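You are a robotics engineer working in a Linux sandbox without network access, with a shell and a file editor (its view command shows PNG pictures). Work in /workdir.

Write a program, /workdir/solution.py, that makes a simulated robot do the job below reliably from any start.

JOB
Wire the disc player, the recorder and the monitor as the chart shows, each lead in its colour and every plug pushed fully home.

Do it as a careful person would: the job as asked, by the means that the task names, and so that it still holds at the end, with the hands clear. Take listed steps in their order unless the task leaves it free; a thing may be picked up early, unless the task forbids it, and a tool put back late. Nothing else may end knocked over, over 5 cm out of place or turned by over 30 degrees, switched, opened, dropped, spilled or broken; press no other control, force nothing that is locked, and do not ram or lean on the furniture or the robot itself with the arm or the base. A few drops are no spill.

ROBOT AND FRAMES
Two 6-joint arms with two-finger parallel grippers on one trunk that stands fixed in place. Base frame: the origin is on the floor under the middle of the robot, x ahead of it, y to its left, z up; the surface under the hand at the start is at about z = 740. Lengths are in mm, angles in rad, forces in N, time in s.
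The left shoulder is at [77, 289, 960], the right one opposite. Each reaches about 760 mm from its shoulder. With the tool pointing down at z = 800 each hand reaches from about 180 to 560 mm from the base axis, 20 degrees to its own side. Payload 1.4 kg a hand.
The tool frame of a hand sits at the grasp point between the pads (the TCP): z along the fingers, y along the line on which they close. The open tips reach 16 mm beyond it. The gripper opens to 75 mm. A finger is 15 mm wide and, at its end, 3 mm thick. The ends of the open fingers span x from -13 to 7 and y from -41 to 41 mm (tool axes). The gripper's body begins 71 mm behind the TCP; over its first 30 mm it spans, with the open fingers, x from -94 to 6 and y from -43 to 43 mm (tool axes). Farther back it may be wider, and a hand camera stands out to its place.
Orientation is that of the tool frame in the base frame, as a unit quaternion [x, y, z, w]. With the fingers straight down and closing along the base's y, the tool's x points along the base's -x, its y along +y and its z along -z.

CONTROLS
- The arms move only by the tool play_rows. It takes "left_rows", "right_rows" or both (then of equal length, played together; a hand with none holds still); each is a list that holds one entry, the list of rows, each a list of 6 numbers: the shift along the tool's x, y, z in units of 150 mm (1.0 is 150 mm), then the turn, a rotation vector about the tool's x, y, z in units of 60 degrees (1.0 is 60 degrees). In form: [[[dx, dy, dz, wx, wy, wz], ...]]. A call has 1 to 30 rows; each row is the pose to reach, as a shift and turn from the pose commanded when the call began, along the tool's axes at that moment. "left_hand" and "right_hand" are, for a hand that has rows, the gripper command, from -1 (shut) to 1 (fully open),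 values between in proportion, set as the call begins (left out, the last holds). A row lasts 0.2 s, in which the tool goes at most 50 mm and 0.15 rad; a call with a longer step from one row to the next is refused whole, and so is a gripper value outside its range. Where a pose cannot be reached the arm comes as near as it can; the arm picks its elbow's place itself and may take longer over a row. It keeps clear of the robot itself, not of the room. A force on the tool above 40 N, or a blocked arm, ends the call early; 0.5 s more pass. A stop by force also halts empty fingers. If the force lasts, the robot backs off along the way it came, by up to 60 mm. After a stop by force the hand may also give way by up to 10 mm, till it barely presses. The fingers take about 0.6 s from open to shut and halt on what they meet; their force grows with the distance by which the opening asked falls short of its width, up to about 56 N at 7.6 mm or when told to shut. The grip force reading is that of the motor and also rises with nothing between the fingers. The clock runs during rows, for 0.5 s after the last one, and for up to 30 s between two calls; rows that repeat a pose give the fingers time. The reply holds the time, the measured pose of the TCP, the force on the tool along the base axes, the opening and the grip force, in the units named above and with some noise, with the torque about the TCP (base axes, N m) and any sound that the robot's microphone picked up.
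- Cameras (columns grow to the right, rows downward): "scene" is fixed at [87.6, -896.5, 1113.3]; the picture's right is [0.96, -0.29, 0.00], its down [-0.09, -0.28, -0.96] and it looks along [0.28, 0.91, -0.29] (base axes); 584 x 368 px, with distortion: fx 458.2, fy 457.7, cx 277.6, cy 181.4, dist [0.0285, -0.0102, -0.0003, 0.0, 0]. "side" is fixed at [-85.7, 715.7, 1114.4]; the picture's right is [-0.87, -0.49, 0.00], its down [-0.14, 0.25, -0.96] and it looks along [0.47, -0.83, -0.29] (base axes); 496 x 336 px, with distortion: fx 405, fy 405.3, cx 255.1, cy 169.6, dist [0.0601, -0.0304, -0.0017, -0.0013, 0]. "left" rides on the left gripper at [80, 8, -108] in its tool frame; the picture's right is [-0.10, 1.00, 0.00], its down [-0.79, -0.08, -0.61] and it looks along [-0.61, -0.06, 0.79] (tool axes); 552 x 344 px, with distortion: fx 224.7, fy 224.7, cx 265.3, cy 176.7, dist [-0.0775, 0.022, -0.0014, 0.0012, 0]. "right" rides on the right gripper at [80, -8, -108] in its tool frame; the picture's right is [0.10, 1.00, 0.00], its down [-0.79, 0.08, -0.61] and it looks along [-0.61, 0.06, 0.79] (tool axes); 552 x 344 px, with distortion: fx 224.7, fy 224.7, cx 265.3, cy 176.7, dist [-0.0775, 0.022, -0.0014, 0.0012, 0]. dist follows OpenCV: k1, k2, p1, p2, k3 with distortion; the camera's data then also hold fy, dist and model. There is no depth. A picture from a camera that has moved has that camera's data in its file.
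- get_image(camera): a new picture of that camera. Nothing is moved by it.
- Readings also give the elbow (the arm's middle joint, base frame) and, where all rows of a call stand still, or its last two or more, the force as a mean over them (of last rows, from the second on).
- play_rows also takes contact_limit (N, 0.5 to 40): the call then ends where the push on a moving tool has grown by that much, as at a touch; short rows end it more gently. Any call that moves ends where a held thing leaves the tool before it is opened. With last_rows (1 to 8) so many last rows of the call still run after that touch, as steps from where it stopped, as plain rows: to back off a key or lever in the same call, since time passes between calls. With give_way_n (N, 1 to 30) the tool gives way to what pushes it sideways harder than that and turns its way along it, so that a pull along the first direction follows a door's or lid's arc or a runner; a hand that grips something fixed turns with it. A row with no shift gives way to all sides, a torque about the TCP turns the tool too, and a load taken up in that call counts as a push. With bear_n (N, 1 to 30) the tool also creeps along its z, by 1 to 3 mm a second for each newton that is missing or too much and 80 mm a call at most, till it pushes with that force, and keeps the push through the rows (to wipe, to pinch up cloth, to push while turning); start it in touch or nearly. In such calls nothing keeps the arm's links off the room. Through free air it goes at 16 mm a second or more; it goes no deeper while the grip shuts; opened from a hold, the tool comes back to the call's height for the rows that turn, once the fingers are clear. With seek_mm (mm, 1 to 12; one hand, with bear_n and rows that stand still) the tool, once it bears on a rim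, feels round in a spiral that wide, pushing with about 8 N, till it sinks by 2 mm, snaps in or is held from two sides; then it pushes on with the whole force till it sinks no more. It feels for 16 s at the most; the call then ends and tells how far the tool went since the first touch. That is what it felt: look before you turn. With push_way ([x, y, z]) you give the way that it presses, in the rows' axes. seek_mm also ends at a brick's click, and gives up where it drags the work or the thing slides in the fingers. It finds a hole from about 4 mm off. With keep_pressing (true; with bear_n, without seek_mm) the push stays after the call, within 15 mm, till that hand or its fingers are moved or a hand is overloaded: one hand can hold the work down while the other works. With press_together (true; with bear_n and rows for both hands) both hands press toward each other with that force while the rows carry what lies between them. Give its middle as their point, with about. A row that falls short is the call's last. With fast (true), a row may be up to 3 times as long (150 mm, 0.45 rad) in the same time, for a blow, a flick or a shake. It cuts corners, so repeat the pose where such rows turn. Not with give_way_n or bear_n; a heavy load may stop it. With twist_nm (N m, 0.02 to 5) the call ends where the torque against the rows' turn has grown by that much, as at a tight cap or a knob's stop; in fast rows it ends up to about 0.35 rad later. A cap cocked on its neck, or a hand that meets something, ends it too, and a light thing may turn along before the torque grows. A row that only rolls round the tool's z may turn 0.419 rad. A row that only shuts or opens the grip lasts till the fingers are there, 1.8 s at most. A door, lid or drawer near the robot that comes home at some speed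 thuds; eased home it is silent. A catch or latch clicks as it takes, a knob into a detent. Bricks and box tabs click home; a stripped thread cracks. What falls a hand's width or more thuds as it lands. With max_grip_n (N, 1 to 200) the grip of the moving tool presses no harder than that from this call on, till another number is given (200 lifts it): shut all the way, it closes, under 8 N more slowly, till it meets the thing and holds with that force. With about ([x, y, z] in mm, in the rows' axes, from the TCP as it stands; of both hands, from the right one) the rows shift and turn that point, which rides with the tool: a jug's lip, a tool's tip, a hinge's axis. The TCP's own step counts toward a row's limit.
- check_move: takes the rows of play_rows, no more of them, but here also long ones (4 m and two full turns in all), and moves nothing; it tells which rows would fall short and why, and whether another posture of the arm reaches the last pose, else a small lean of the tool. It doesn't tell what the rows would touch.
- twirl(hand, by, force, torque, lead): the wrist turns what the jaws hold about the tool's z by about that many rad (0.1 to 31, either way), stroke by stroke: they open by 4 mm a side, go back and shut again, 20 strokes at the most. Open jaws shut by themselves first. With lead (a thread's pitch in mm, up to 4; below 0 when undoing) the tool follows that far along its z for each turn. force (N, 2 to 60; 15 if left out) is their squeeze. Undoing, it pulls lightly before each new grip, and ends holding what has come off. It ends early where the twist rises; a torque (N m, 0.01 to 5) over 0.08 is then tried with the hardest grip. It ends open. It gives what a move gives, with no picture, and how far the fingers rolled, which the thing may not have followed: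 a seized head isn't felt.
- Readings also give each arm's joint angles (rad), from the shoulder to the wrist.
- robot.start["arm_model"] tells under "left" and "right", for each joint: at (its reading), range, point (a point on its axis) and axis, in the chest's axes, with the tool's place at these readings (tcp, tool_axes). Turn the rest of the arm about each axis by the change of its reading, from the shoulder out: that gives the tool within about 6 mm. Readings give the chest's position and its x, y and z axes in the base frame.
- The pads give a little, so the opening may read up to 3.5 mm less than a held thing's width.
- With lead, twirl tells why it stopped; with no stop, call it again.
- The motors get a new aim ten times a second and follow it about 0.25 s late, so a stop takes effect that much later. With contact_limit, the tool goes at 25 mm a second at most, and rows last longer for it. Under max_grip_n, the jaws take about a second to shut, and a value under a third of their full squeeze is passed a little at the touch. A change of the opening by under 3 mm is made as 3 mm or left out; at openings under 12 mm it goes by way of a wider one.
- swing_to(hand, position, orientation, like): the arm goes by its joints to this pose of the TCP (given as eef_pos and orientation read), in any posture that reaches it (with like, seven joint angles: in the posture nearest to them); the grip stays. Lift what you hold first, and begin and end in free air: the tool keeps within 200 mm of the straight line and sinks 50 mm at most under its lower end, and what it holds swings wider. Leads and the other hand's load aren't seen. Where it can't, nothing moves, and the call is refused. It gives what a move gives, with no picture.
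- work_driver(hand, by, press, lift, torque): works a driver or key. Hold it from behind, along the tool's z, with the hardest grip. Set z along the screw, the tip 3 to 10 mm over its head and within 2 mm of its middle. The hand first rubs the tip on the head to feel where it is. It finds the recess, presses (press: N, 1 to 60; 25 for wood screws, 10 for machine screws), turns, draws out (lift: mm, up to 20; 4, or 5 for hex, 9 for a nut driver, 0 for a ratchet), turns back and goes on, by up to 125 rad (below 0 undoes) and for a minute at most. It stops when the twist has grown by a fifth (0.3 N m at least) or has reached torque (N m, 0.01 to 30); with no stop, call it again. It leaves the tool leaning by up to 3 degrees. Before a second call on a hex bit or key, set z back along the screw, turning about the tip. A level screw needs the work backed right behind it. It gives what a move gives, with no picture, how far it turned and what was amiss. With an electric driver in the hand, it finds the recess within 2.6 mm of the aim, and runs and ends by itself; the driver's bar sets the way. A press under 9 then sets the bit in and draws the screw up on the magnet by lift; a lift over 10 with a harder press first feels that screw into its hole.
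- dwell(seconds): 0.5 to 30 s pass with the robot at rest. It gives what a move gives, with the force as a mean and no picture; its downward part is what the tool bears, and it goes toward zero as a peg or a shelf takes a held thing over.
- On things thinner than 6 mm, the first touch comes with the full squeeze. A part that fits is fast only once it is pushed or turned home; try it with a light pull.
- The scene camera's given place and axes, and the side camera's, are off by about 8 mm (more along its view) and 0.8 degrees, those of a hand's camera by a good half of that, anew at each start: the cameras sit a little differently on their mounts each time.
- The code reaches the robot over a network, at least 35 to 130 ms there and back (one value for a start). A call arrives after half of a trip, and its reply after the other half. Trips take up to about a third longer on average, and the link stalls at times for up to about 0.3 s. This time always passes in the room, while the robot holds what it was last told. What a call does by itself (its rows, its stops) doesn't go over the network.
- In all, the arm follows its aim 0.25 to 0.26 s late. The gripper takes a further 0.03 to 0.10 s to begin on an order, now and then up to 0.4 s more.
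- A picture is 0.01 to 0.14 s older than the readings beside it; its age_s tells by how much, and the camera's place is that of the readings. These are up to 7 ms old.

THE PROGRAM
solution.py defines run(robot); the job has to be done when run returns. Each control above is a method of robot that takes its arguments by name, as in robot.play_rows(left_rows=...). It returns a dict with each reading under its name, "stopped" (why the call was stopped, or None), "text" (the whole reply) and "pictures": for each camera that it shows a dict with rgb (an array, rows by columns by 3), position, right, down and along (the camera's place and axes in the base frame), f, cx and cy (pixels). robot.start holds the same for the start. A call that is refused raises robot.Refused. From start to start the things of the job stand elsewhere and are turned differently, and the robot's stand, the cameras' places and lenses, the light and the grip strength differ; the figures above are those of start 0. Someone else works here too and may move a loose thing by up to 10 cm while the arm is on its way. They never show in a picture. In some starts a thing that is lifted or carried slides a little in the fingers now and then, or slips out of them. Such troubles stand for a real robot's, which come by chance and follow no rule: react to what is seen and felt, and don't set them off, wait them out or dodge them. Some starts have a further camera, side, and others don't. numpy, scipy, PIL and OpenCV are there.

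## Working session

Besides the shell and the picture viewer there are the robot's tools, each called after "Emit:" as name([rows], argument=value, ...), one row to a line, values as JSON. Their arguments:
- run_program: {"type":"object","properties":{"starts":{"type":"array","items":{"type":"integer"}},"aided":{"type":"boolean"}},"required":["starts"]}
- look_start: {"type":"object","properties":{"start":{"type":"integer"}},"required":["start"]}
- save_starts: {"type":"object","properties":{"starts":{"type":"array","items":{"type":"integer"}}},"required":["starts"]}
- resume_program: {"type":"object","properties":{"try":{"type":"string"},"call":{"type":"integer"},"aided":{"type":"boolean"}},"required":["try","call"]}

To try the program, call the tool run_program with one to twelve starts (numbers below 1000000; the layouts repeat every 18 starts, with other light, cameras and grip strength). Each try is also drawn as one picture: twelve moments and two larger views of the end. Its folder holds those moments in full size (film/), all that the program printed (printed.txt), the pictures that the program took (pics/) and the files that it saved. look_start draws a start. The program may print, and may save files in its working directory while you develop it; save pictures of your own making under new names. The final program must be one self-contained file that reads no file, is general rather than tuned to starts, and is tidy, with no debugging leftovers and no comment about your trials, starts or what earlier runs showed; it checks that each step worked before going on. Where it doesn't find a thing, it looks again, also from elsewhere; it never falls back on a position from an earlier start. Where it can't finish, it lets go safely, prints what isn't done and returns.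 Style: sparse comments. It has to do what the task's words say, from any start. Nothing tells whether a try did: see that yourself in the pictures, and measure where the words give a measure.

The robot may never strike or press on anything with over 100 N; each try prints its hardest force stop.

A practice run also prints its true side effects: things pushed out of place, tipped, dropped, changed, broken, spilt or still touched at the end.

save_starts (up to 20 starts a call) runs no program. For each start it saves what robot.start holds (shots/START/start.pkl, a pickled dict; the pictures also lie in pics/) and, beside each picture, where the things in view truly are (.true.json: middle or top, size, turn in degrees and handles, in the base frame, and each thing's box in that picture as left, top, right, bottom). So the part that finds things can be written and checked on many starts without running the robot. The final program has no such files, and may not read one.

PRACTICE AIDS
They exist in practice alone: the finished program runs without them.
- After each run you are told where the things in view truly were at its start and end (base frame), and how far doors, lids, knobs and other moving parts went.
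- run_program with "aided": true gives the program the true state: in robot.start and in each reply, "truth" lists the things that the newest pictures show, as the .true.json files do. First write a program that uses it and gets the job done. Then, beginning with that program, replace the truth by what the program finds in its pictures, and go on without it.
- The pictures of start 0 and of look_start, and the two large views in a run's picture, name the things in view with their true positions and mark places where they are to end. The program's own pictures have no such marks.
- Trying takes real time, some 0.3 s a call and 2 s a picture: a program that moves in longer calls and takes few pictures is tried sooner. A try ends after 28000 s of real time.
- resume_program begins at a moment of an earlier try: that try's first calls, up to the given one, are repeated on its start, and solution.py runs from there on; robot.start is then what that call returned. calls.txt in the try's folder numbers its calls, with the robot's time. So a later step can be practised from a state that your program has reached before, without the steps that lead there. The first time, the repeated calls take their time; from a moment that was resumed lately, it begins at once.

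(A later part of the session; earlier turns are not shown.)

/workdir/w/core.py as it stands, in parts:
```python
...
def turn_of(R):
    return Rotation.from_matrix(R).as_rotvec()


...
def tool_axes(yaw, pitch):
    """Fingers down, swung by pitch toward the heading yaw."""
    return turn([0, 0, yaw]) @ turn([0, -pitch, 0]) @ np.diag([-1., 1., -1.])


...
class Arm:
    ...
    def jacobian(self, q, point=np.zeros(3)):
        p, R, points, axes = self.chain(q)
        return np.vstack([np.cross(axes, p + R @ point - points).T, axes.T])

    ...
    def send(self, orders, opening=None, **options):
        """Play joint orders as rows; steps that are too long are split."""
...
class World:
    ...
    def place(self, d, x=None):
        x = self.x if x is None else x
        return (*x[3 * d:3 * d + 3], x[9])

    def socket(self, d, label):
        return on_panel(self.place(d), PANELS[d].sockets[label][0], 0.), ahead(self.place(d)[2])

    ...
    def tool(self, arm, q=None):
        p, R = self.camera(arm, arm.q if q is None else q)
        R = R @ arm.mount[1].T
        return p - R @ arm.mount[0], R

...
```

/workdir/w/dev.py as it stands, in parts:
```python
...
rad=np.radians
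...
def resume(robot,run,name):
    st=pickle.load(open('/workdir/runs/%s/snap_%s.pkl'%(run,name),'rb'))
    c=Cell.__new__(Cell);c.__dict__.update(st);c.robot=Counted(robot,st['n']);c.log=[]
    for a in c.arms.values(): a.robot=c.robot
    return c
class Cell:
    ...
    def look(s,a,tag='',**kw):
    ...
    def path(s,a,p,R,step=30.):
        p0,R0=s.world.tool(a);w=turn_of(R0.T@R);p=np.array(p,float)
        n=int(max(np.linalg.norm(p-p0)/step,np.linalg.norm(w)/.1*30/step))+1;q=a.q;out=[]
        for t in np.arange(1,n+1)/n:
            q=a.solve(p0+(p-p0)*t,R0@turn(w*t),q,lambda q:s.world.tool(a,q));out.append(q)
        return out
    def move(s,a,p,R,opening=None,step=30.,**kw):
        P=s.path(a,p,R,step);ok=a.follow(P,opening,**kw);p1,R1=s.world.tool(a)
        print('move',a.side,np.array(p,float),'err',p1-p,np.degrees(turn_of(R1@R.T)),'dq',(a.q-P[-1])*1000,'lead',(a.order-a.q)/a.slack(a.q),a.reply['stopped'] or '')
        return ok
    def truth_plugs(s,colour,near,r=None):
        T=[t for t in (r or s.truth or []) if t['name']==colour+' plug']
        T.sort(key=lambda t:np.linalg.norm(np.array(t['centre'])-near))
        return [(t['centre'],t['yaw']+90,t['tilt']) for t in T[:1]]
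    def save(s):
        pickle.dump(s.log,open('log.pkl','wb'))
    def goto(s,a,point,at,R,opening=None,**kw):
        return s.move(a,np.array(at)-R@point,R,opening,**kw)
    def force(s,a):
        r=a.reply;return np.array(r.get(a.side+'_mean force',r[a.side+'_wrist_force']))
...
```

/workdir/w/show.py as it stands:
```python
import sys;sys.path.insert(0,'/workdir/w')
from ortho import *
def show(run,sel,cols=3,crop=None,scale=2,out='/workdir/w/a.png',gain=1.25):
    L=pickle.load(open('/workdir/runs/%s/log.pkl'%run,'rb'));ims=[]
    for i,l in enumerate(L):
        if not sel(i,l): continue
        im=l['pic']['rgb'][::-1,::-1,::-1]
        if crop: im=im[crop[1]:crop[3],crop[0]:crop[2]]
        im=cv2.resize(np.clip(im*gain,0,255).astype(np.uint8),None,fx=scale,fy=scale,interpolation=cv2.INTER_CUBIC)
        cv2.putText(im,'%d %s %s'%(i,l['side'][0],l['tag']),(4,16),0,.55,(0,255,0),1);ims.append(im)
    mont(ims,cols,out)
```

View /workdir/w/b.png

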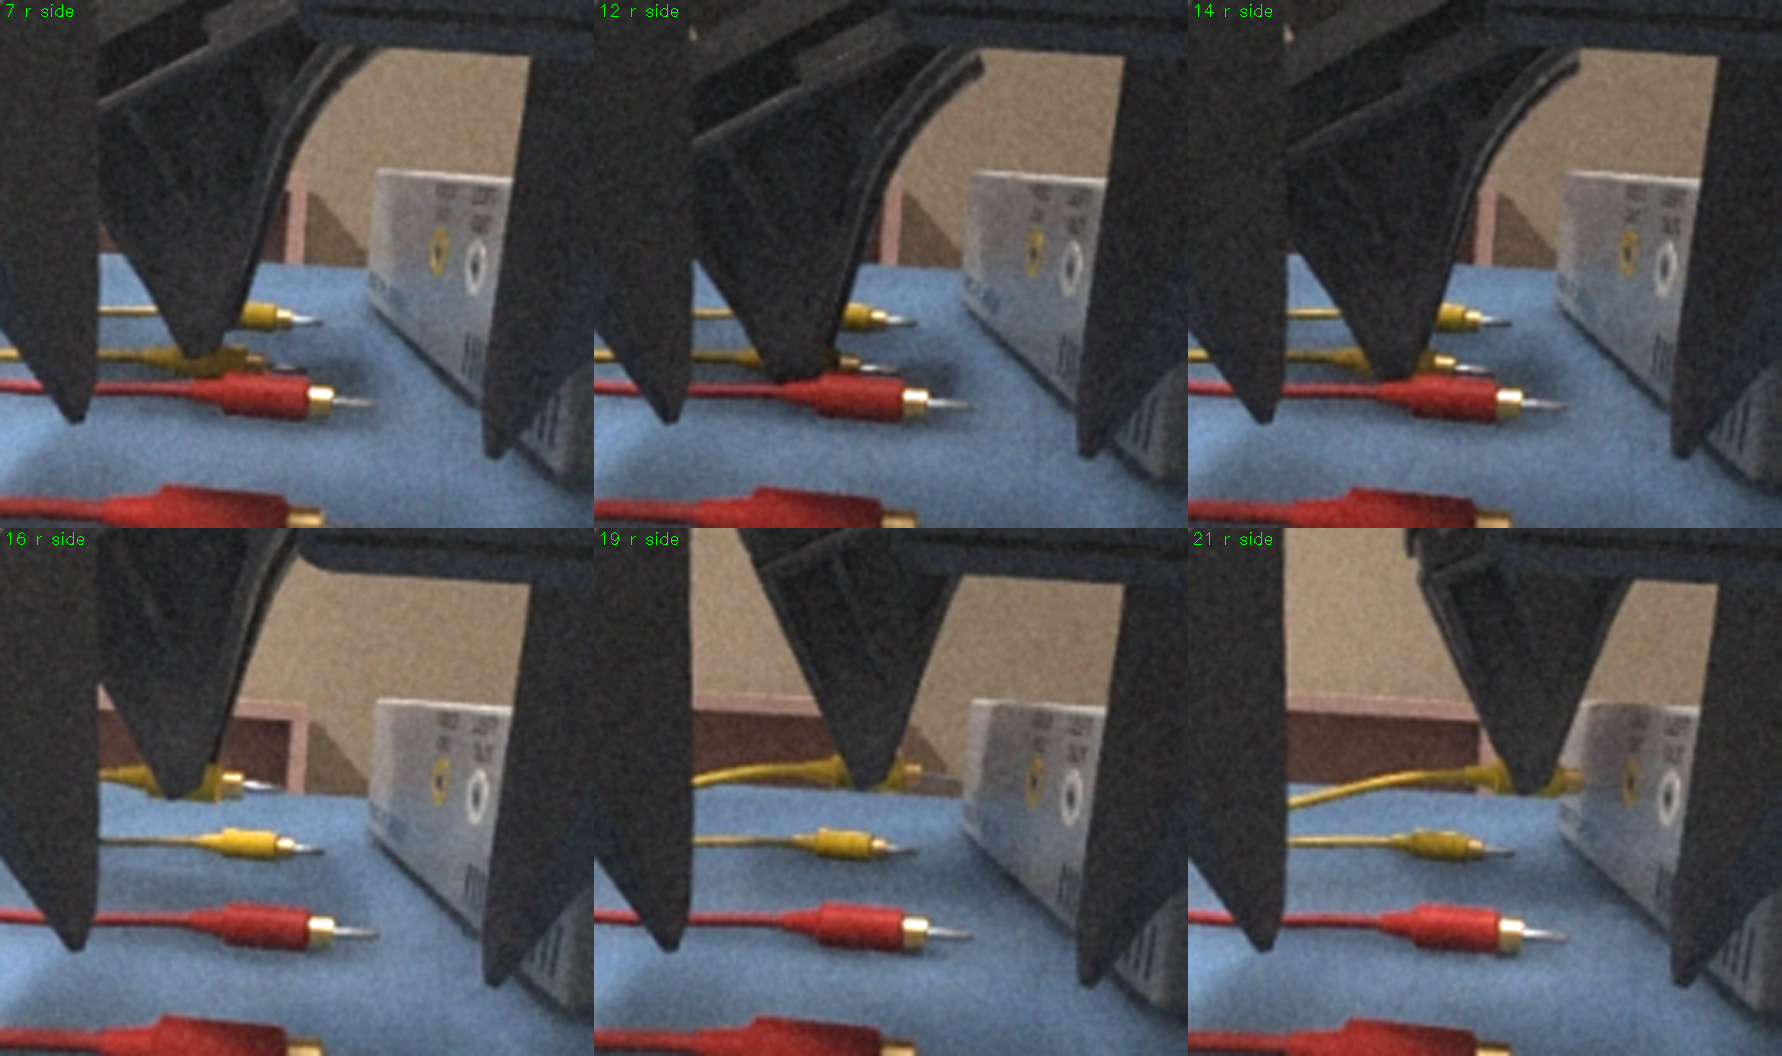

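```bash
cd /workdir && cat > solution.py <<'E'
import sys
sys.path.insert(0,'/workdir/w')
from dev import *
def run(robot):
    c=resume(robot,'007_start0','gap4');L,R=c.arms['left'],c.arms['right'];W=c.world;a=L
    try:
        T=c.held+c.axis*31;Rt=tool_axes(W.place(0)[2],rad(28));s,d=W.socket(0,'VIDEO OUT');n=np.cross(UP,d)
        B=np.array([d,n,UP])
        lead=np.array([-7.5,20,-24,17,-9,-8.5])/1000
        def tip():
            p,R1=W.tool(a);return B@(p+R1@T-s),np.degrees(B@turn_of(R1@Rt.T))
        print(tip())
        depth=-6
        for F in(0,0,0,0,1,2,3,4,5,6,7,8,9,10,11,12,13,14,15):
            depth=tip()[0][0]+2
            q=c.path(a,s+d*depth-Rt@T,Rt,step=50)[-1]
            load=a.jacobian(q,T)[:3].T@d*F/1000/STIFFNESS
            a.send([q+lead+load]*3)
            v=c.look(a,'F%d'%F);print('F',F,*tip(),c.force(a),c.truth_plugs('yellow',s),'dq',(a.q-q)*1000,'panel',W.place(0)[0])
            if F%3==0: c.look(R,'side')
            if tip()[0][0]>23: break
        a.send([a.q]*3);c.look(a,'relaxed');print(*tip())
        a.send([a.order]*4,28);c.look(a,'open');print(*tip(),c.truth_plugs('yellow',s))
        c.goto(a,T,s-d*45+UP*25,Rt,rest=2);c.look(a,'back');c.look(R,'side')
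    finally:
        c.save()
E
```

```text
(no output)
```

Emit:
resume_program(try="runs/007_start0", call=63, aided=true)

```text
start 0: the program ran to its end; ended at 108 s after 54 calls; force stops 0; side effects: none; picture: runs/008_start0/film.png
truly, at the start (base frame, mm): yellow lead middle [302.0, 311.0, 743.0]; yellow plug middle [411.0, 338.0, 746.0], turned -97.0 degrees; yellow plug middle [401.0, 259.0, 746.0], turned -97.0 degrees; white lead middle [298.0, -35.0, 744.0]; white plug middle [397.0, -16.0, 746.0], turned -108.0 degrees; white plug middle [394.0, -103.0, 746.0], turned -107.0 degrees; red lead middle [313.0, 193.0, 743.0]; red plug middle [421.0, 224.0, 746.0], turned -95.0 degrees; red plug middle [414.0, 144.0, 746.0], turned -95.0 degrees; black lead middle [336.0, -97.0, 743.0]; black plug middle [440.0, -71.0, 746.0], turned -98.0 degrees; black plug middle [429.0, -151.0, 746.0], turned -98.0 degrees; yellow lead middle [332.0, -415.0, 743.0]; yellow plug middle [437.0, -374.0, 746.0], turned -90.0 degrees; yellow plug middle [437.0, -454.0, 746.0], turned -90.0 degrees; white lead middle [283.0, -183.0, 743.0]
truly, at the end (base frame, mm): yellow lead middle [339.0, 299.0, 756.0]; yellow plug middle [419.0, 345.0, 747.0], turned -91.0 degrees; yellow plug middle [461.0, 291.0, 785.0], turned -85.0 degrees; white lead middle [298.0, -35.0, 744.0]; white plug middle [397.0, -16.0, 746.0], turned -108.0 degrees; white plug middle [394.0, -103.0, 746.0], turned -107.0 degrees; red lead middle [313.0, 193.0, 743.0]; red plug middle [421.0, 224.0, 746.0], turned -95.0 degrees; red plug middle [414.0, 144.0, 746.0], turned -95.0 degrees; black lead middle [336.0, -97.0, 743.0]; black plug middle [440.0, -71.0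, 746.0], turned -98.0 degrees; black plug middle [429.0, -151.0, 746.0], turned -98.0 degrees; yellow lead middle [332.0, -415.0, 743.0]; yellow plug middle [437.0, -374.0, 746.0], turned -90.0 degrees; yellow plug middle [437.0, -454.0, 746.0], turned -90.0 degrees; white lead middle [283.0, -183.0, 743.0]
 [([457.0, 291.0, 785.0], 5.0, 89)] dq [-3.7  -4.16  2.65  5.76 -2.22 -6.99] panel 479.0389002288548
look right side 9 [True, True, True] jump [-0.09  0.13  0.18] [ 0.02 -0.   -0.01] 0.06s
look left F10 8 [True, True, True] jump [-0.25  0.06 -0.25] [-0.01  0.06 -0.01] 0.07s
F 10 [ 7.37  1.76 -0.03] [ 0.03  0.31 -0.16] [-15.09  -0.66   0.39] [([457.0, 291.0, 785.0], 5.0, 89)] dq [-4.55 -3.57  2.15  5.41 -3.01 -6.35] panel 479.0347768360593
look left F11 8 [True, True, True] jump [-0.34 -0.28 -0.05] [-0.03  0.04 -0.04] 0.16s
F 11 [ 7.76  1.79 -0.13] [ 0.02  0.31 -0.19] [-16.71  -0.47   0.11] [([458.0, 291.0, 785.0], 5.0, 89)] dq [-6.32 -2.49  1.51  5.17 -3.93 -7.72] panel 479.0433482263956
look left F12 8 [True, True, True] jump [-0.17  0.03  0.02] [-0.01  0.03 -0.  ] 0.20s
F 12 [ 8.4   1.77 -0.16] [ 0.01  0.28 -0.2 ] [-19.15  -1.14   0.55] [([458.0, 291.0, 785.0], 5.0, 89)] dq [-5.4  -2.01  1.68  4.02 -3.99 -7.62] panel 479.05807029396357
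look right side 9 [True, True, True] jump [-0.1   0.04  0.04] [-0.01  0.01 -0.  ] 0.09s
look left F13 8 [True, True, True] jump [-0.3   0.12 -0.32] [-0.01  0.05 -0.03] 0.16s
F 13 [ 8.67  1.93 -0.14] [ 0.02  0.24 -0.18] [-20.54  -1.41   1.17] [([459.0, 291.0, 785.0], 5.0, 89)] dq [-4.57 -4.12  3.94  3.28 -3.62 -6.61] panel 479.08308609284757
look left F14 8 [True, True, True] jump [-0.22  0.03 -0.25] [-0.01  0.04 -0.01] 0.16s
F 14 [ 8.91  1.93 -0.15] [ 0.01  0.23 -0.2 ] [-21.01  -1.25   0.69] [([459.0, 291.0, 785.0], 5.0, 89)] dq [-5.63 -4.23  4.6   2.5  -4.05 -7.78] panel 479.12410631802317
look left F15 8 [True, True, True] jump [-0.7  -0.11 -0.02] [-0.02  0.05 -0.  ] 0.11s
F 15 [10.71  2.37 -0.15] [-0.01  0.13 -0.1 ] [-21.71  -1.04  -0.06] [([461.0, 291.0, 785.0], 5.0, 89)] dq [-6.    1.43 -2.23  1.71 -4.3  -8.13] panel 478.7810784626035
look right side 9 [True, True, True] jump [-0.03  0.   -0.  ] [0. 0. 0.] 0.09s
look left relaxed 8 [True, True, True] jump [1.98 0.14 1.59] [-0.01 -0.3   0.21] 0.22s
[9.56 2.49 0.02] [-0.07  0.5   0.12]
look left open 7 [True, True, True] jump [ 0.27  0.05 -0.05] [ 0.03 -0.01 -0.02] 0.09s
[9.95 2.47 0.07] [-0.05  0.47  0.1 ] [([461.0, 291.0, 785.0], 5.0, 89)]
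move left [399.05 281.77 820.69] err [-3.45  2.01 -0.88] [-0.11  0.59  0.36] dq [-2.44 -6.77  7.6   9.53  1.55  1.61] lead [ 1.35 -0.55  0.48  0.43  0.88  0.87] 
look left back 6 [True, True, True] jump [ 0.41  0.79 -0.27] [0.21 0.   0.15] 0.08s
look right side 8 [True, True, True] jump [ 0.07 -0.07 -0.22] [-0.03  0.01  0.01] 0.04s
```

```bash
cd /workdir && grep -E '^(F|\(|\[|   TEXT)' runs/008_start0/printed.txt | cut -c1-200; python -c "
import sys;sys.path.insert(0,'w')
from show import *
show('008_start0',lambda i,l:l['tag']=='side',4,(280,100,370,170),5,'w/b.png',1.6)
show('008_start0',lambda i,l:l['side']=='left' and (i%2==0 or i>25),6,(245,130,320,220),4,'w/a.png',1.8)
"
```

```text
(array([-7.01, -0.8 , -0.58]), array([-0.11,  0.41, -0.32]))
F 0 [-4.59 -1.    0.65] [-0.14  0.32 -0.32] [-5.18 -0.66  0.82] [([446.0, 288.0, 786.0], 5.0, 89)] dq [ 0.28  1.95 -9.66 12.37 -3.63 -3.61] panel 479.1126116793718
F 0 [-2.34 -1.37  1.06] [-0.16  0.3  -0.3 ] [-5.05 -0.7   0.85] [([448.0, 288.0, 786.0], 5.0, 90)] dq [ 1.25 -0.56 -8.53 13.42 -4.74 -2.09] panel 479.103626699979
F 0 [-1.22 -1.19 -0.43] [-0.13  0.58 -0.28] [-5.67 -0.52  0.74] [([449.0, 288.0, 785.0], 5.0, 89)] dq [ 0.59  3.74 -8.96 14.52 -4.98 -2.27] panel 478.94135152954635
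F 0 [-1.24 -1.   -0.71] [-0.06  0.97 -0.27] [-6.   -0.68  0.55] [([449.0, 288.0, 785.0], 5.0, 89)] dq [  1.2    2.43 -10.33  23.99  -4.65  -1.67] panel 478.9568588215943
F 1 [-1.   -0.9  -0.71] [-0.04  1.02 -0.27] [-6.36 -1.22  1.41] [([449.0, 288.0, 785.0], 5.0, 89)] dq [  0.41   4.06 -13.56  26.08  -4.87  -1.81] panel 479.0094560480829
F 2 [1.3  0.84 0.23] [ 0.01  0.66 -0.14] [-6.76 -0.29  0.93] [([451.0, 290.0, 786.0], 5.0, 89)] dq [ -3.57   4.33 -16.03  22.93  -3.68  -4.21] panel 479.17013465700904
F 3 [2.57 0.97 0.16] [ 0.04  0.58 -0.13] [-8.71 -0.59  0.9 ] [([453.0, 290.0, 786.0], 5.0, 89)] dq [-3.63  1.49 -9.73 17.37 -2.84 -4.95] panel 479.0926959626778
F 4 [3.38 0.96 0.09] [ 0.08  0.61 -0.2 ] [-9.89 -0.69  0.89] [([453.0, 290.0, 786.0], 5.0, 89)] dq [-3.12  0.8  -7.96 17.13 -2.86 -5.58] panel 479.079662578205
F 5 [3.52 1.05 0.09] [ 0.08  0.58 -0.18] [-10.63  -0.84   0.34] [([454.0, 290.0, 786.0], 5.0, 89)] dq [-3.04 -1.68 -4.2  14.97 -2.32 -5.16] panel 479.0333726128683
F 6 [5.3  1.34 0.01] [ 0.07  0.48 -0.14] [-11.23  -0.35  -0.07] [([455.0, 291.0, 785.0], 5.0, 89)] dq [-4.18  2.64 -9.09 13.75 -2.42 -5.52] panel 478.9840489848611
F 7 [ 6.71  1.37 -0.03] [ 0.06  0.38 -0.15] [-12.85  -0.66   0.3 ] [([457.0, 291.0, 785.0], 5.0, 89)] dq [-3.73  0.53 -4.69  9.94 -2.31 -5.88] panel 479.0247329672584
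F 8 [ 6.95  1.57 -0.02] [ 0.03  0.35 -0.16] [-13.45  -1.24   0.39] [([457.0, 291.0, 785.0], 5.0, 89)] dq [-4.2  -3.46  1.48  6.78 -3.46 -5.9 ] panel 479.0794631885642
F 9 [ 7.05  1.71 -0.02] [ 0.04  0.34 -0.18] [-14.59  -1.16   0.3 ] [([457.0, 291.0, 785.0], 5.0, 89)] dq [-3.7  -4.16  2.65  5.76 -2.22 -6.99] panel 479.0389002288548
F 10 [ 7.37  1.76 -0.03] [ 0.03  0.31 -0.16] [-15.09  -0.66   0.39] [([457.0, 291.0, 785.0], 5.0, 89)] dq [-4.55 -3.57  2.15  5.41 -3.01 -6.35] panel 479.0347768360593
F 11 [ 7.76  1.79 -0.13] [ 0.02  0.31 -0.19] [-16.71  -0.47   0.11] [([458.0, 291.0, 785.0], 5.0, 89)] dq [-6.32 -2.49  1.51  5.17 -3.93 -7.72] panel 479.0433482263956
F 12 [ 8.4   1.77 -0.16] [ 0.01  0.28 -0.2 ] [-19.15  -1.14   0.55] [([458.0, 291.0, 785.0], 5.0, 89)] dq [-5.4  -2.01  1.68  4.02 -3.99 -7.62] panel 479.05807029396357
F 13 [ 8.67  1.93 -0.14] [ 0.02  0.24 -0.18] [-20.54  -1.41   1.17] [([459.0, 291.0, 785.0], 5.0, 89)] dq [-4.57 -4.12  3.94  3.28 -3.62 -6.61] panel 479.08308609284757
F 14 [ 8.91  1.93 -0.15] [ 0.01  0.23 -0.2 ] [-21.01  -1.25   0.69] [([459.0, 291.0, 785.0], 5.0, 89)] dq [-5.63 -4.23  4.6   2.5  -4.05 -7.78] panel 479.12410631802317
F 15 [10.71  2.37 -0.15] [-0.01  0.13 -0.1 ] [-21.71  -1.04  -0.06] [([461.0, 291.0, 785.0], 5.0, 89)] dq [-6.    1.43 -2.23  1.71 -4.3  -8.13] panel 478.7810784626035
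[9.56 2.49 0.02] [-0.07  0.5   0.12]
[9.95 2.47 0.07] [-0.05  0.47  0.1 ] [([461.0, 291.0, 785.0], 5.0, 89)]
```

View /workdir/w/b.png

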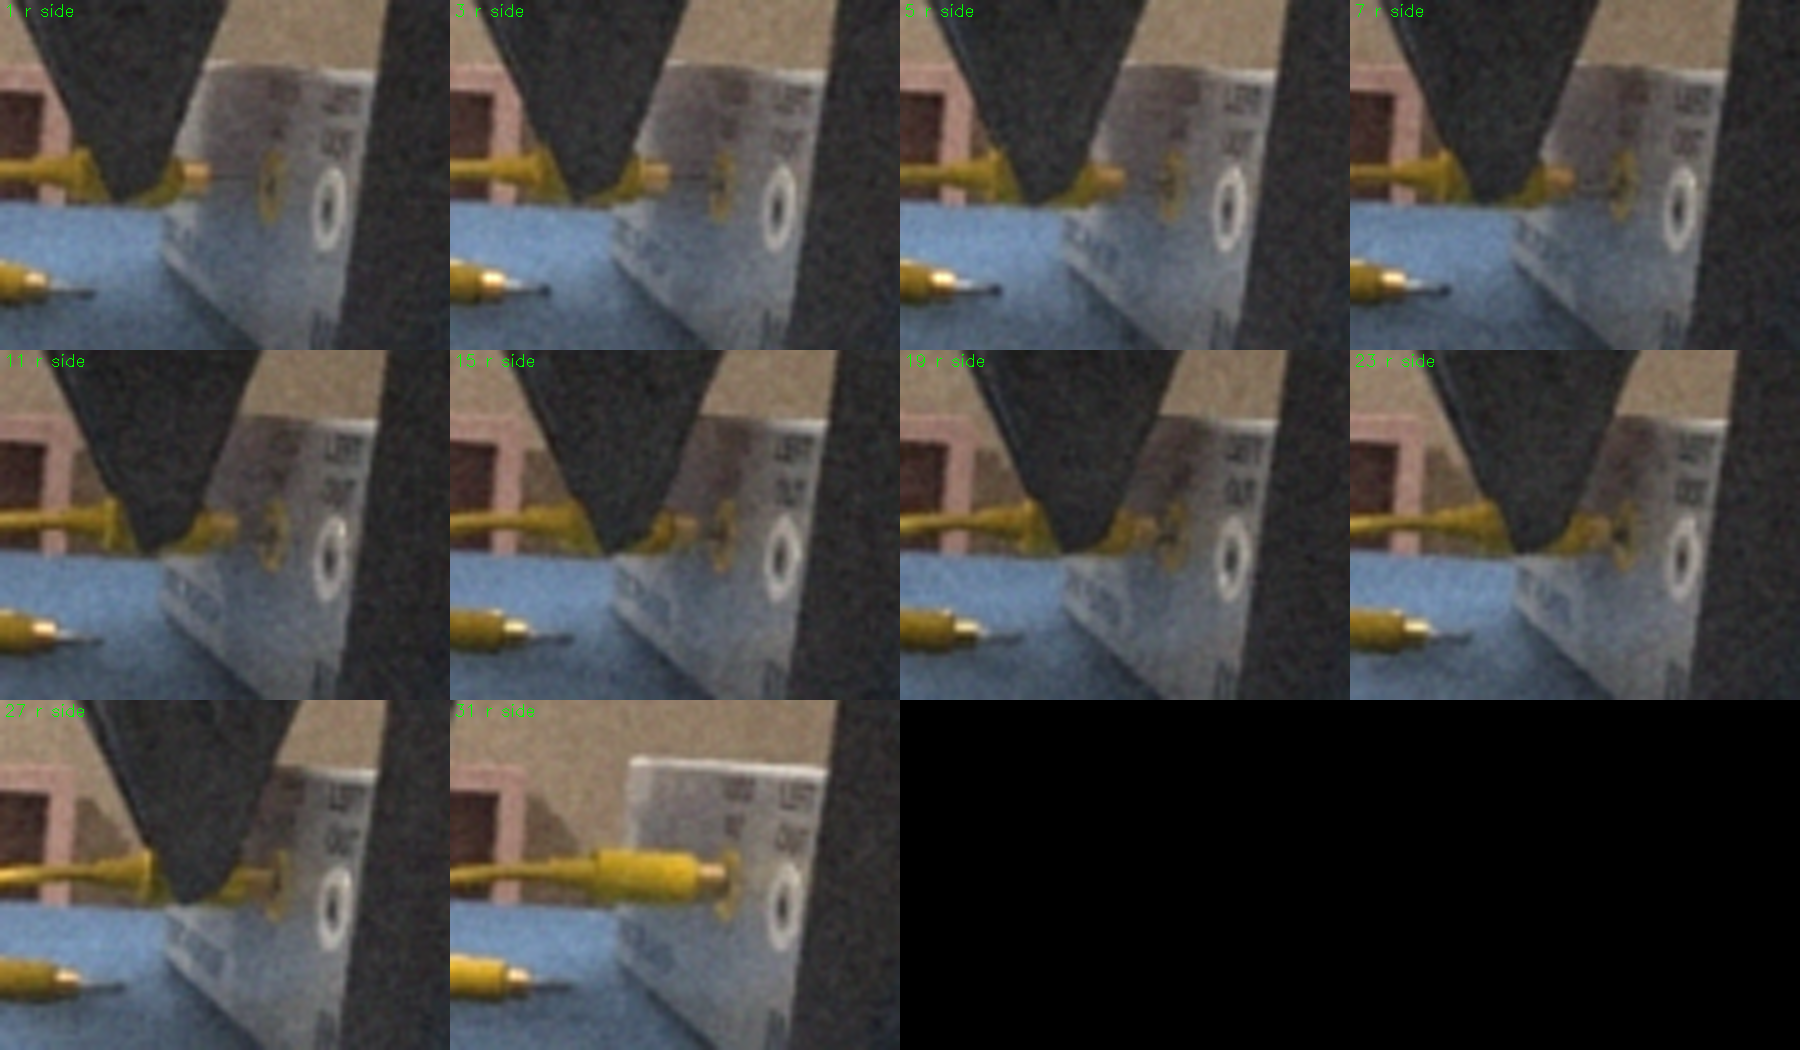

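View /workdir/w/a.png

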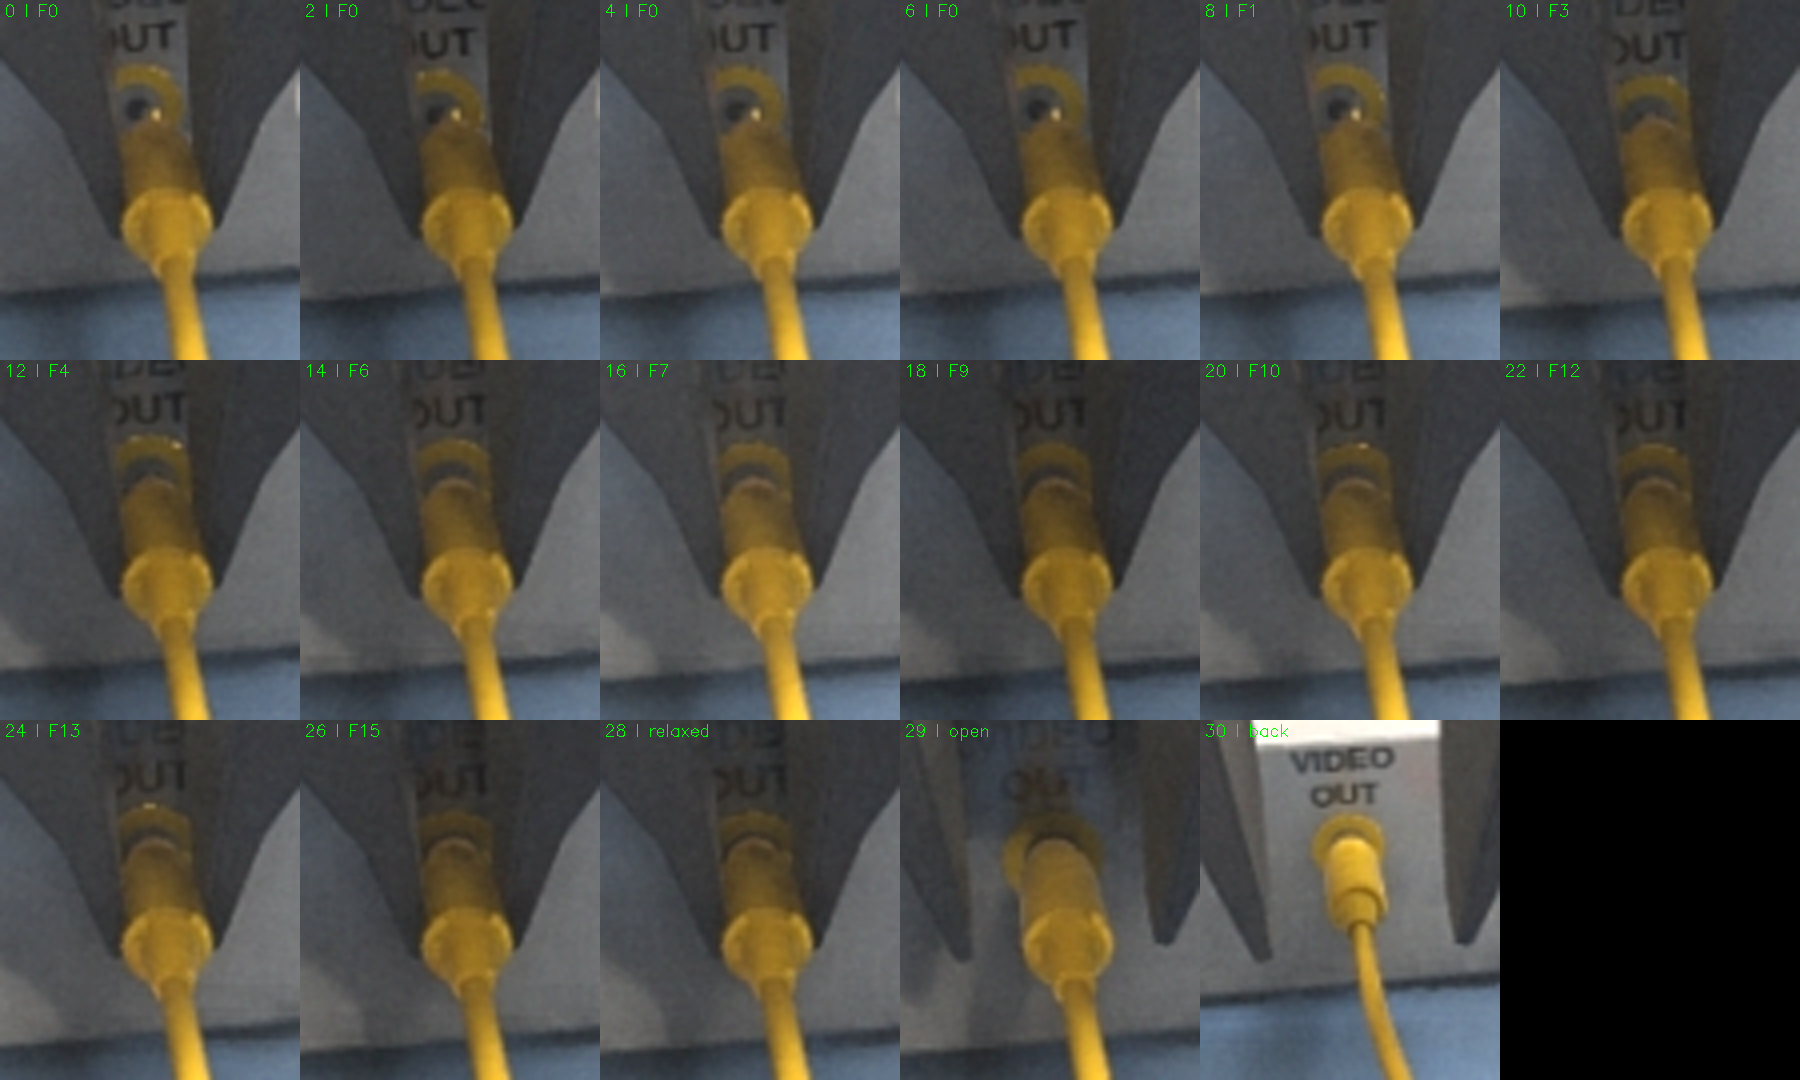

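```bash
cd /workdir && cat > solution.py <<'E'
import sys
sys.path.insert(0,'/workdir/w')
from dev import *
def run(robot):
    c=Cell(robot);L,R=c.arms['left'],c.arms['right'];W=c.world
    try:
        c.move(R,[290,-380,950],tool_axes(0,0))
        for a,s in((L,1),(R,-1)):
            for p,yaw,pitch,o in[([320,40,870],0,25,75),([330,230,860],10,25,0),([300,150,920],0,0,0),([310,400,900],0,12,75)]:
                c.move(a,np.array(p)*[1,s,1],tool_axes(rad(yaw*s),rad(pitch)),o,rest=2)
                v=c.look(a,search=True)
        print(W.x[:10]*([1,1,57.3]*3+[1]))
    finally:
        c.save()
E
```

```text
(no output)
```

Emit:
run_program(starts=[1,2,3,4,5,6,7,8,9,10,11,12], aided=true)

```text
start 1: the program ran to its end; ended at 30 s after 17 calls; force stops 0; side effects: none; picture: runs/009_start1/film.png
truly, at the start (base frame, mm): yellow lead middle [235.0, 224.0, 743.0]; yellow plug middle [332.0, 280.0, 746.0], turned -81.0 degrees; yellow plug middle [345.0, 201.0, 746.0], turned -81.0 degrees; white lead middle [279.0, 24.0, 743.0]; white plug middle [388.0, 11.0, 746.0], turned -118.0 degrees; white plug middle [350.0, -59.0, 746.0], turned -118.0 degrees; red lead middle [319.0, 135.0, 743.0]; red plug middle [427.0, 165.0, 746.0], turned -95.0 degrees; red plug middle [420.0, 85.0, 746.0], turned -95.0 degrees; black lead middle [294.0, -96.0, 743.0]; black plug middle [399.0, -112.0, 746.0], turned -120.0 degrees; black plug middle [359.0, -181.0, 746.0], turned -120.0 degrees; yellow lead middle [270.0, -461.0, 743.0]; yellow plug middle [360.0, -394.0, 746.0], turned -74.0 degrees; yellow plug middle [382.0, -471.0, 746.0], turned -74.0 degrees; white lead middle [289.0, -268.0, 743.0]
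truly, at the end (base frame, mm): yellow lead middle [235.0, 224.0, 743.0]; yellow plug middle [332.0, 280.0, 746.0], turned -81.0 degrees; yellow plug middle [345.0, 201.0, 746.0], turned -81.0 degrees; white lead middle [279.0, 24.0, 743.0]; white plug middle [388.0, 11.0, 746.0], turned -118.0 degrees; white plug middle [350.0, -59.0, 746.0], turned -118.0 degrees; red lead middle [319.0, 135.0, 743.0]; red plug middle [427.0, 165.0, 746.0], turned -95.0 degrees; red plug middle [420.0, 85.0, 746.0], turned -95.0 degrees; black lead middle [294.0, -96.0, 743.0]; black plug middle [399.0, -112.0, 746.0], turned -120.0 degrees; black plug middle [359.0, -181.0, 746.0], turned -120.0 degrees; yellow lead middle [270.0, -461.0, 743.0]; yellow plug middle [360.0, -394.0, 746.0], turned -74.0 degrees; yellow plug middle [382.0, -471.0, 746.0], turned -74.0 degrees; white lead middle [289.0, -268.0, 743.0]
left mount [  80.96   10.71 -110.22] 0.9459507780459385
right mount [  82.45   -9.51 -109.76] 0.9144260930645071
move right [ 290. -380.  950.] err [-2.4  -1.92 -0.78] [-0.41  0.09 -0.35] dq [-5.53 -6.37 10.15 -4.31  7.21  0.49] lead [-0.21  1.5   0.35 -0.68  0.45 -1.04] 
move left [320.  40. 870.] err [-2.03 -0.53 -1.65] [0.01 0.03 0.11] dq [ 5.37  0.3   6.44 -3.91  1.85  7.46] lead [ 0.23  0.98  0.6  -0.75  0.86 -1.62] 
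look left  0 [True, True, True] jump [-1.87 15.51 -4.33] [ 4.09  0.58 -0.19] 3.29s
move left [330. 230. 860.] err [-1.71  1.09 -3.28] [0.03 0.51 0.43] dq [-2.93  7.4   5.76 -3.45  0.06  5.09] lead [-0.58 -1.65  0.65 -0.8  -1.   -1.42] 
look left  0 [True, True, True] jump [-3.26 -0.65  0.09] [-0.25  0.14  0.19] 1.46s
move left [300. 150. 920.] err [-1.62  1.42  0.3 ] [0.05 0.17 0.11] dq [ 1.01 -5.39  6.17  2.79 -0.54 -0.88] lead [ 0.86  1.36 -1.39  0.8  -0.96 -0.93] 
look left  21 [True, True, True] jump [1.25 0.26 0.54] [-0.09 -0.29 -0.05] 0.17s
move left [310. 400. 900.] err [-0.27 -0.33  0.64] [-0.08  0.    0.12] dq [-5.53 -3.95 -1.39  2.22 -0.86  1.9 ] lead [-0.21  1.31 -0.91 -1.14 -0.93 -1.16] 
look left  15 [True, True, True] jump [-0.78 -1.48  0.3 ] [-0.18 -0.13 -0.07] 0.10s
move right [320. -40. 870.] err [-2.02  0.58 -2.48] [-0.04 -0.05  0.15] dq [ 5.85  0.83  9.73 -9.64  1.94  2.91] lead [ 0.16  0.95 -1.61 -0.38  0.85  0.76] 
look right  0 [True, True, True] jump [-9.18 -6.79 -3.86] [-3.03  1.47  4.1 ] 2.19s
move right [ 330. -230.  860.] err [-2.34  0.75 -2.34] [-0.04  0.53  0.06] dq [ 4.39  4.88  3.77  1.17 -0.88  3.18] lead [-1.63 -1.43  0.77 -1.08 -0.93 -1.26] 
look right  27 [True, True, True] jump [-1.75  1.44  0.56] [ 0.57 -0.09  0.33] 0.28s
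move right [ 300. -150.  920.] err [-0.01 -0.04 -1.55] [-0.13  0.38 -0.35] dq [ 1.67  5.96 -0.97  1.28 -1.11  4.36] lead [ 0.76  0.61 -0.94  0.91 -0.91  0.64] 
look right  34 [True, True, True] jump [ 2.46 -0.19  0.05] [ 0.08 -0.29 -0.31] 0.22s
move right [ 310. -400.  900.] err [-1.63  1.72 -2.75] [0.1  0.33 0.28] dq [-0.7   1.43  9.01 -7.38  0.33 -0.98] lead [-0.9   0.89 -1.56 -0.51 -1.03 -0.92] 
look right  27 [True, True, True] jump [-1.89  2.37 -1.7 ] [ 0.33 -0.04 -0.02] 0.17s
[ 474.81  249.34   -1.8   450.51   73.68   -0.16  483.24 -321.68   -0.36  785.29]

start 2: the program ran to its end; ended at 32 s after 17 calls; force stops 0; side effects: none; picture: runs/009_start2/film.png
truly, at the start (base frame, mm): yellow lead middle [369.0, 351.0, 743.0]; yellow plug middle [453.0, 426.0, 746.0], turned -69.0 degrees; yellow plug middle [482.0, 352.0, 746.0], turned -69.0 degrees; white lead middle [389.0, 83.0, 743.0]; white plug middle [495.0, 107.0, 746.0], turned -99.0 degrees; white plug middle [483.0, 28.0, 746.0], turned -99.0 degrees; red lead middle [365.0, 194.0, 743.0]; red plug middle [471.0, 228.0, 746.0], turned -93.0 degrees; red plug middle [467.0, 148.0, 746.0], turned -93.0 degrees; black lead middle [316.0, 94.0, 744.0]; black plug middle [423.0, 90.0, 747.0], turned -112.0 degrees; black plug middle [391.0, 17.0, 746.0], turned -114.0 degrees; yellow lead middle [379.0, -245.0, 743.0]; yellow plug middle [467.0, -175.0, 746.0], turned -73.0 degrees; yellow plug middle [491.0, -251.0, 746.0], turned -73.0 degrees; white lead middle [243.0, -94.0, 742.0]
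truly, at the end (base frame, mm): yellow lead middle [369.0, 351.0, 743.0]; yellow plug middle [453.0, 426.0, 746.0], turned -69.0 degrees; yellow plug middle [482.0, 352.0, 746.0], turned -69.0 degrees; white lead middle [389.0, 83.0, 743.0]; white plug middle [495.0, 107.0, 746.0], turned -99.0 degrees; white plug middle [483.0, 28.0, 746.0], turned -99.0 degrees; red lead middle [365.0, 194.0, 743.0]; red plug middle [471.0, 228.0, 746.0], turned -93.0 degrees; red plug middle [467.0, 148.0, 746.0], turned -93.0 degrees; black lead middle [316.0, 94.0, 744.0]; black plug middle [423.0, 90.0, 747.0], turned -112.0 degrees; black plug middle [391.0, 17.0, 746.0], turned -114.0 degrees; yellow lead middle [379.0, -245.0, 743.0]; yellow plug middle [467.0, -175.0, 746.0], turned -73.0 degrees; yellow plug middle [491.0, -251.0, 746.0], turned -73.0 degrees; white lead middle [243.0, -94.0, 742.0]
left mount [  77.46    2.96 -105.69] 0.9469986779941141
right mount [  80.71   -4.72 -106.57] 0.9043096762279436
move right [ 290. -380.  950.] err [-0.05 -3.91 -3.65] [-0.68  0.16 -0.74] dq [ -8.     6.02   8.73 -15.4   12.16   4.98] lead [ 0.14  0.53 -1.56  0.15  0.06 -1.42] 
move left [320.  40. 870.] err [-1.77 -0.23 -0.73] [ 0.24  0.35 -0.02] dq [ 3.37  3.29 -2.75  7.68 -0.84  3.52] lead [ 0.52  0.8   1.17 -1.5   1.06  0.71] 
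look left  0 [True, True, True] jump [-1.91 10.47 -4.44] [ 3.17 -0.14 -0.36] 3.39s
move left [330. 230. 860.] err [ 0.08  1.96 -3.48] [-0.01  0.72  0.22] dq [-9.66 15.82 -1.81 -2.58 -5.6  -4.15] lead [ 0.38 -2.37  1.12 -0.85 -0.57 -0.65] 
look left  0 [True, True, True] jump [-3.09 -0.66 -0.11] [-0.53  0.41  0.57] 1.89s
move left [300. 150. 920.] err [-0.82 -0.23 -2.03] [ 0.22  0.06 -0.55] dq [ 5.72  2.62  5.41 -4.87  2.88 -5.27] lead [ 0.18  0.83 -1.35  1.36 -1.22 -0.56] 
look left  30 [True, True, True] jump [ 1.18  1.19 -0.38] [ 0.41 -0.35  0.64] 0.18s
move left [310. 400. 900.] err [ 0.1   1.56 -2.77] [-0.02  0.06  0.03] dq [-8.71  6.37  3.32 -9.99 -0.82 -4.35] lead [ 0.24  0.5  -1.21 -0.34 -0.94 -0.64] 
look left  20 [True, True, True] jump [ 0.01 -0.47 -0.47] [-0.35  0.15 -0.07] 0.13s
move right [320. -40. 870.] err [-2.18  1.17  0.35] [0.12 0.07 0.1 ] dq [ 5.67 -2.98  2.17  1.56 -1.13  4.68] lead [ 0.19  1.18 -1.14 -1.1   1.09  0.61] 
look right  0 [True, True, True] jump [-4.77  5.84 -0.13] [-0.93 -1.27  1.95] 2.77s
move right [ 330. -230.  860.] err [ 1.08  0.03 -0.83] [ 0.08 -0.   -0.29] dq [-0.69  6.   -1.86 -3.79  0.3   3.76] lead [-0.9  -1.52  1.12 -0.77 -1.02 -1.31] 
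look right  20 [True, True, True] jump [-0.71  1.11  1.21] [ 0.49  0.01 -0.07] 0.14s
move right [ 300. -150.  920.] err [-4.73 -1.64 -0.74] [0.05 0.43 0.3 ] dq [  0.33 -12.76  18.62  -0.57  -4.21  -4.93] lead [ 0.95  1.86 -2.22  1.05 -0.68 -0.59] 
look right  28 [True, True, True] jump [ 2.73  1.12 -0.79] [ 0.23 -0.26 -0.41] 0.19s
move right [ 310. -400.  900.] err [ 1.16 -0.83 -2.14] [-0.12  0.18 -0.1 ] dq [-0.55 10.52 -1.39 -9.53  3.58  3.49] lead [-0.92  0.16 -0.91 -0.35 -1.28 -1.29] 
look right  22 [True, True, True] jump [-2.26  1.86 -2.32] [0.19 0.18 0.09] 0.33s
[ 538.38  345.98    0.74  540.07  175.87    0.31  542.18 -218.27   -0.17  785.23]

start 3: the program ran to its end; ended at 34 s after 17 calls; force stops 0; side effects: none; picture: runs/009_start3/film.png
truly, at the start (base frame, mm): yellow lead middle [323.0, 314.0, 743.0]; yellow plug middle [433.0, 338.0, 746.0], turned -99.0 degrees; yellow plug middle [421.0, 259.0, 746.0], turned -99.0 degrees; white lead middle [309.0, 34.0, 743.0]; white plug middle [414.0, 64.0, 746.0], turned -96.0 degrees; white plug middle [407.0, -15.0, 746.0], turned -95.0 degrees; red lead middle [265.0, 132.0, 744.0]; red plug middle [376.0, 112.0, 746.0], turned -121.0 degrees; red plug middle [333.0, 45.0, 747.0], turned -121.0 degrees; black lead middle [281.0, -59.0, 743.0]; black plug middle [388.0, -65.0, 746.0], turned -115.0 degrees; black plug middle [354.0, -137.0, 746.0], turned -115.0 degrees; yellow lead middle [267.0, -389.0, 743.0]; yellow plug middle [369.0, -340.0, 746.0], turned -85.0 degrees; yellow plug middle [375.0, -420.0, 746.0], turned -85.0 degrees; white lead middle [343.0, -197.0, 743.0]
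truly, at the end (base frame, mm): yellow lead middle [323.0, 314.0, 743.0]; yellow plug middle [433.0, 338.0, 746.0], turned -99.0 degrees; yellow plug middle [421.0, 259.0, 746.0], turned -99.0 degrees; white lead middle [309.0, 34.0, 743.0]; white plug middle [414.0, 64.0, 746.0], turned -96.0 degrees; white plug middle [407.0, -15.0, 746.0], turned -95.0 degrees; red lead middle [265.0, 132.0, 744.0]; red plug middle [376.0, 112.0, 746.0], turned -121.0 degrees; red plug middle [333.0, 45.0, 747.0], turned -121.0 degrees; black lead middle [281.0, -59.0, 743.0]; black plug middle [388.0, -65.0, 746.0], turned -115.0 degrees; black plug middle [354.0, -137.0, 746.0], turned -115.0 degrees; yellow lead middle [267.0, -389.0, 743.0]; yellow plug middle [369.0, -340.0, 746.0], turned -85.0 degrees; yellow plug middle [375.0, -420.0, 746.0], turned -85.0 degrees; white lead middle [343.0, -197.0, 743.0]
left mount [  77.35    5.31 -107.03] 0.9431747347510623
right mount [  88.8    -7.5  -108.86] 0.8787207893723809
move right [ 290. -380.  950.] err [-0.21 -2.21  0.71] [-0.63  0.34 -0.45] dq [-1.66  4.08 -6.1   4.63 12.26  6.26] lead [-0.76  0.68 -0.61 -1.35  0.06 -1.52] 
move left [320.  40. 870.] err [-2.22 -0.32 -2.41] [ 0.22  0.15 -0.26] dq [ 5.45  2.81  5.97 -3.95  0.82  0.66] lead [ 0.22  0.83 -1.38 -0.75  0.94  0.95] 
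look left  0 [True, True, True] jump [ 15.75 -16.5    8.5 ] [-3.82 -4.13  0.47] 3.37s
move left [330. 230. 860.] err [-2.8  -1.79 -2.44] [-0.16 -0.19 -0.09] dq [  9.01  -5.99  17.41 -14.01   1.45   7.7 ] lead [-2.29 -0.46 -0.14 -0.1  -1.11 -1.64] 
look left  0 [True, True, True] jump [ 1.29 -2.67  2.63] [-0.18 -0.58 -1.67] 1.70s
move left [300. 150. 920.] err [-2.02 -0.15 -1.65] [0.46 0.77 0.24] dq [ 6.1   6.14 -2.36  7.81  0.71  6.39] lead [ 0.13  0.59 -0.85  0.41 -1.05  0.47] 
look left  23 [True, True, True] jump [ 3.33 -0.8  -1.68] [-0.06 -0.67  0.25] 0.16s
move left [310. 400. 900.] err [ 1.01 -2.79  0.49] [ 0.13  0.06 -0.16] dq [ 9.06  1.88 -2.47 -0.55  4.19  9.81] lead [-2.29  0.84 -0.84 -0.96 -1.32 -1.82] 
look left  16 [True, True, True] jump [-1.16  0.67 -1.  ] [ 0.42  0.26 -0.02] 0.11s
move right [320. -40. 870.] err [ 2.68  5.65 -1.37] [ 0.33 -0.34  0.22] dq [  5.04  16.58 -14.6   -9.87   1.04   0.99] lead [ 0.28  0.02 -0.09 -0.37  0.92  0.92] 
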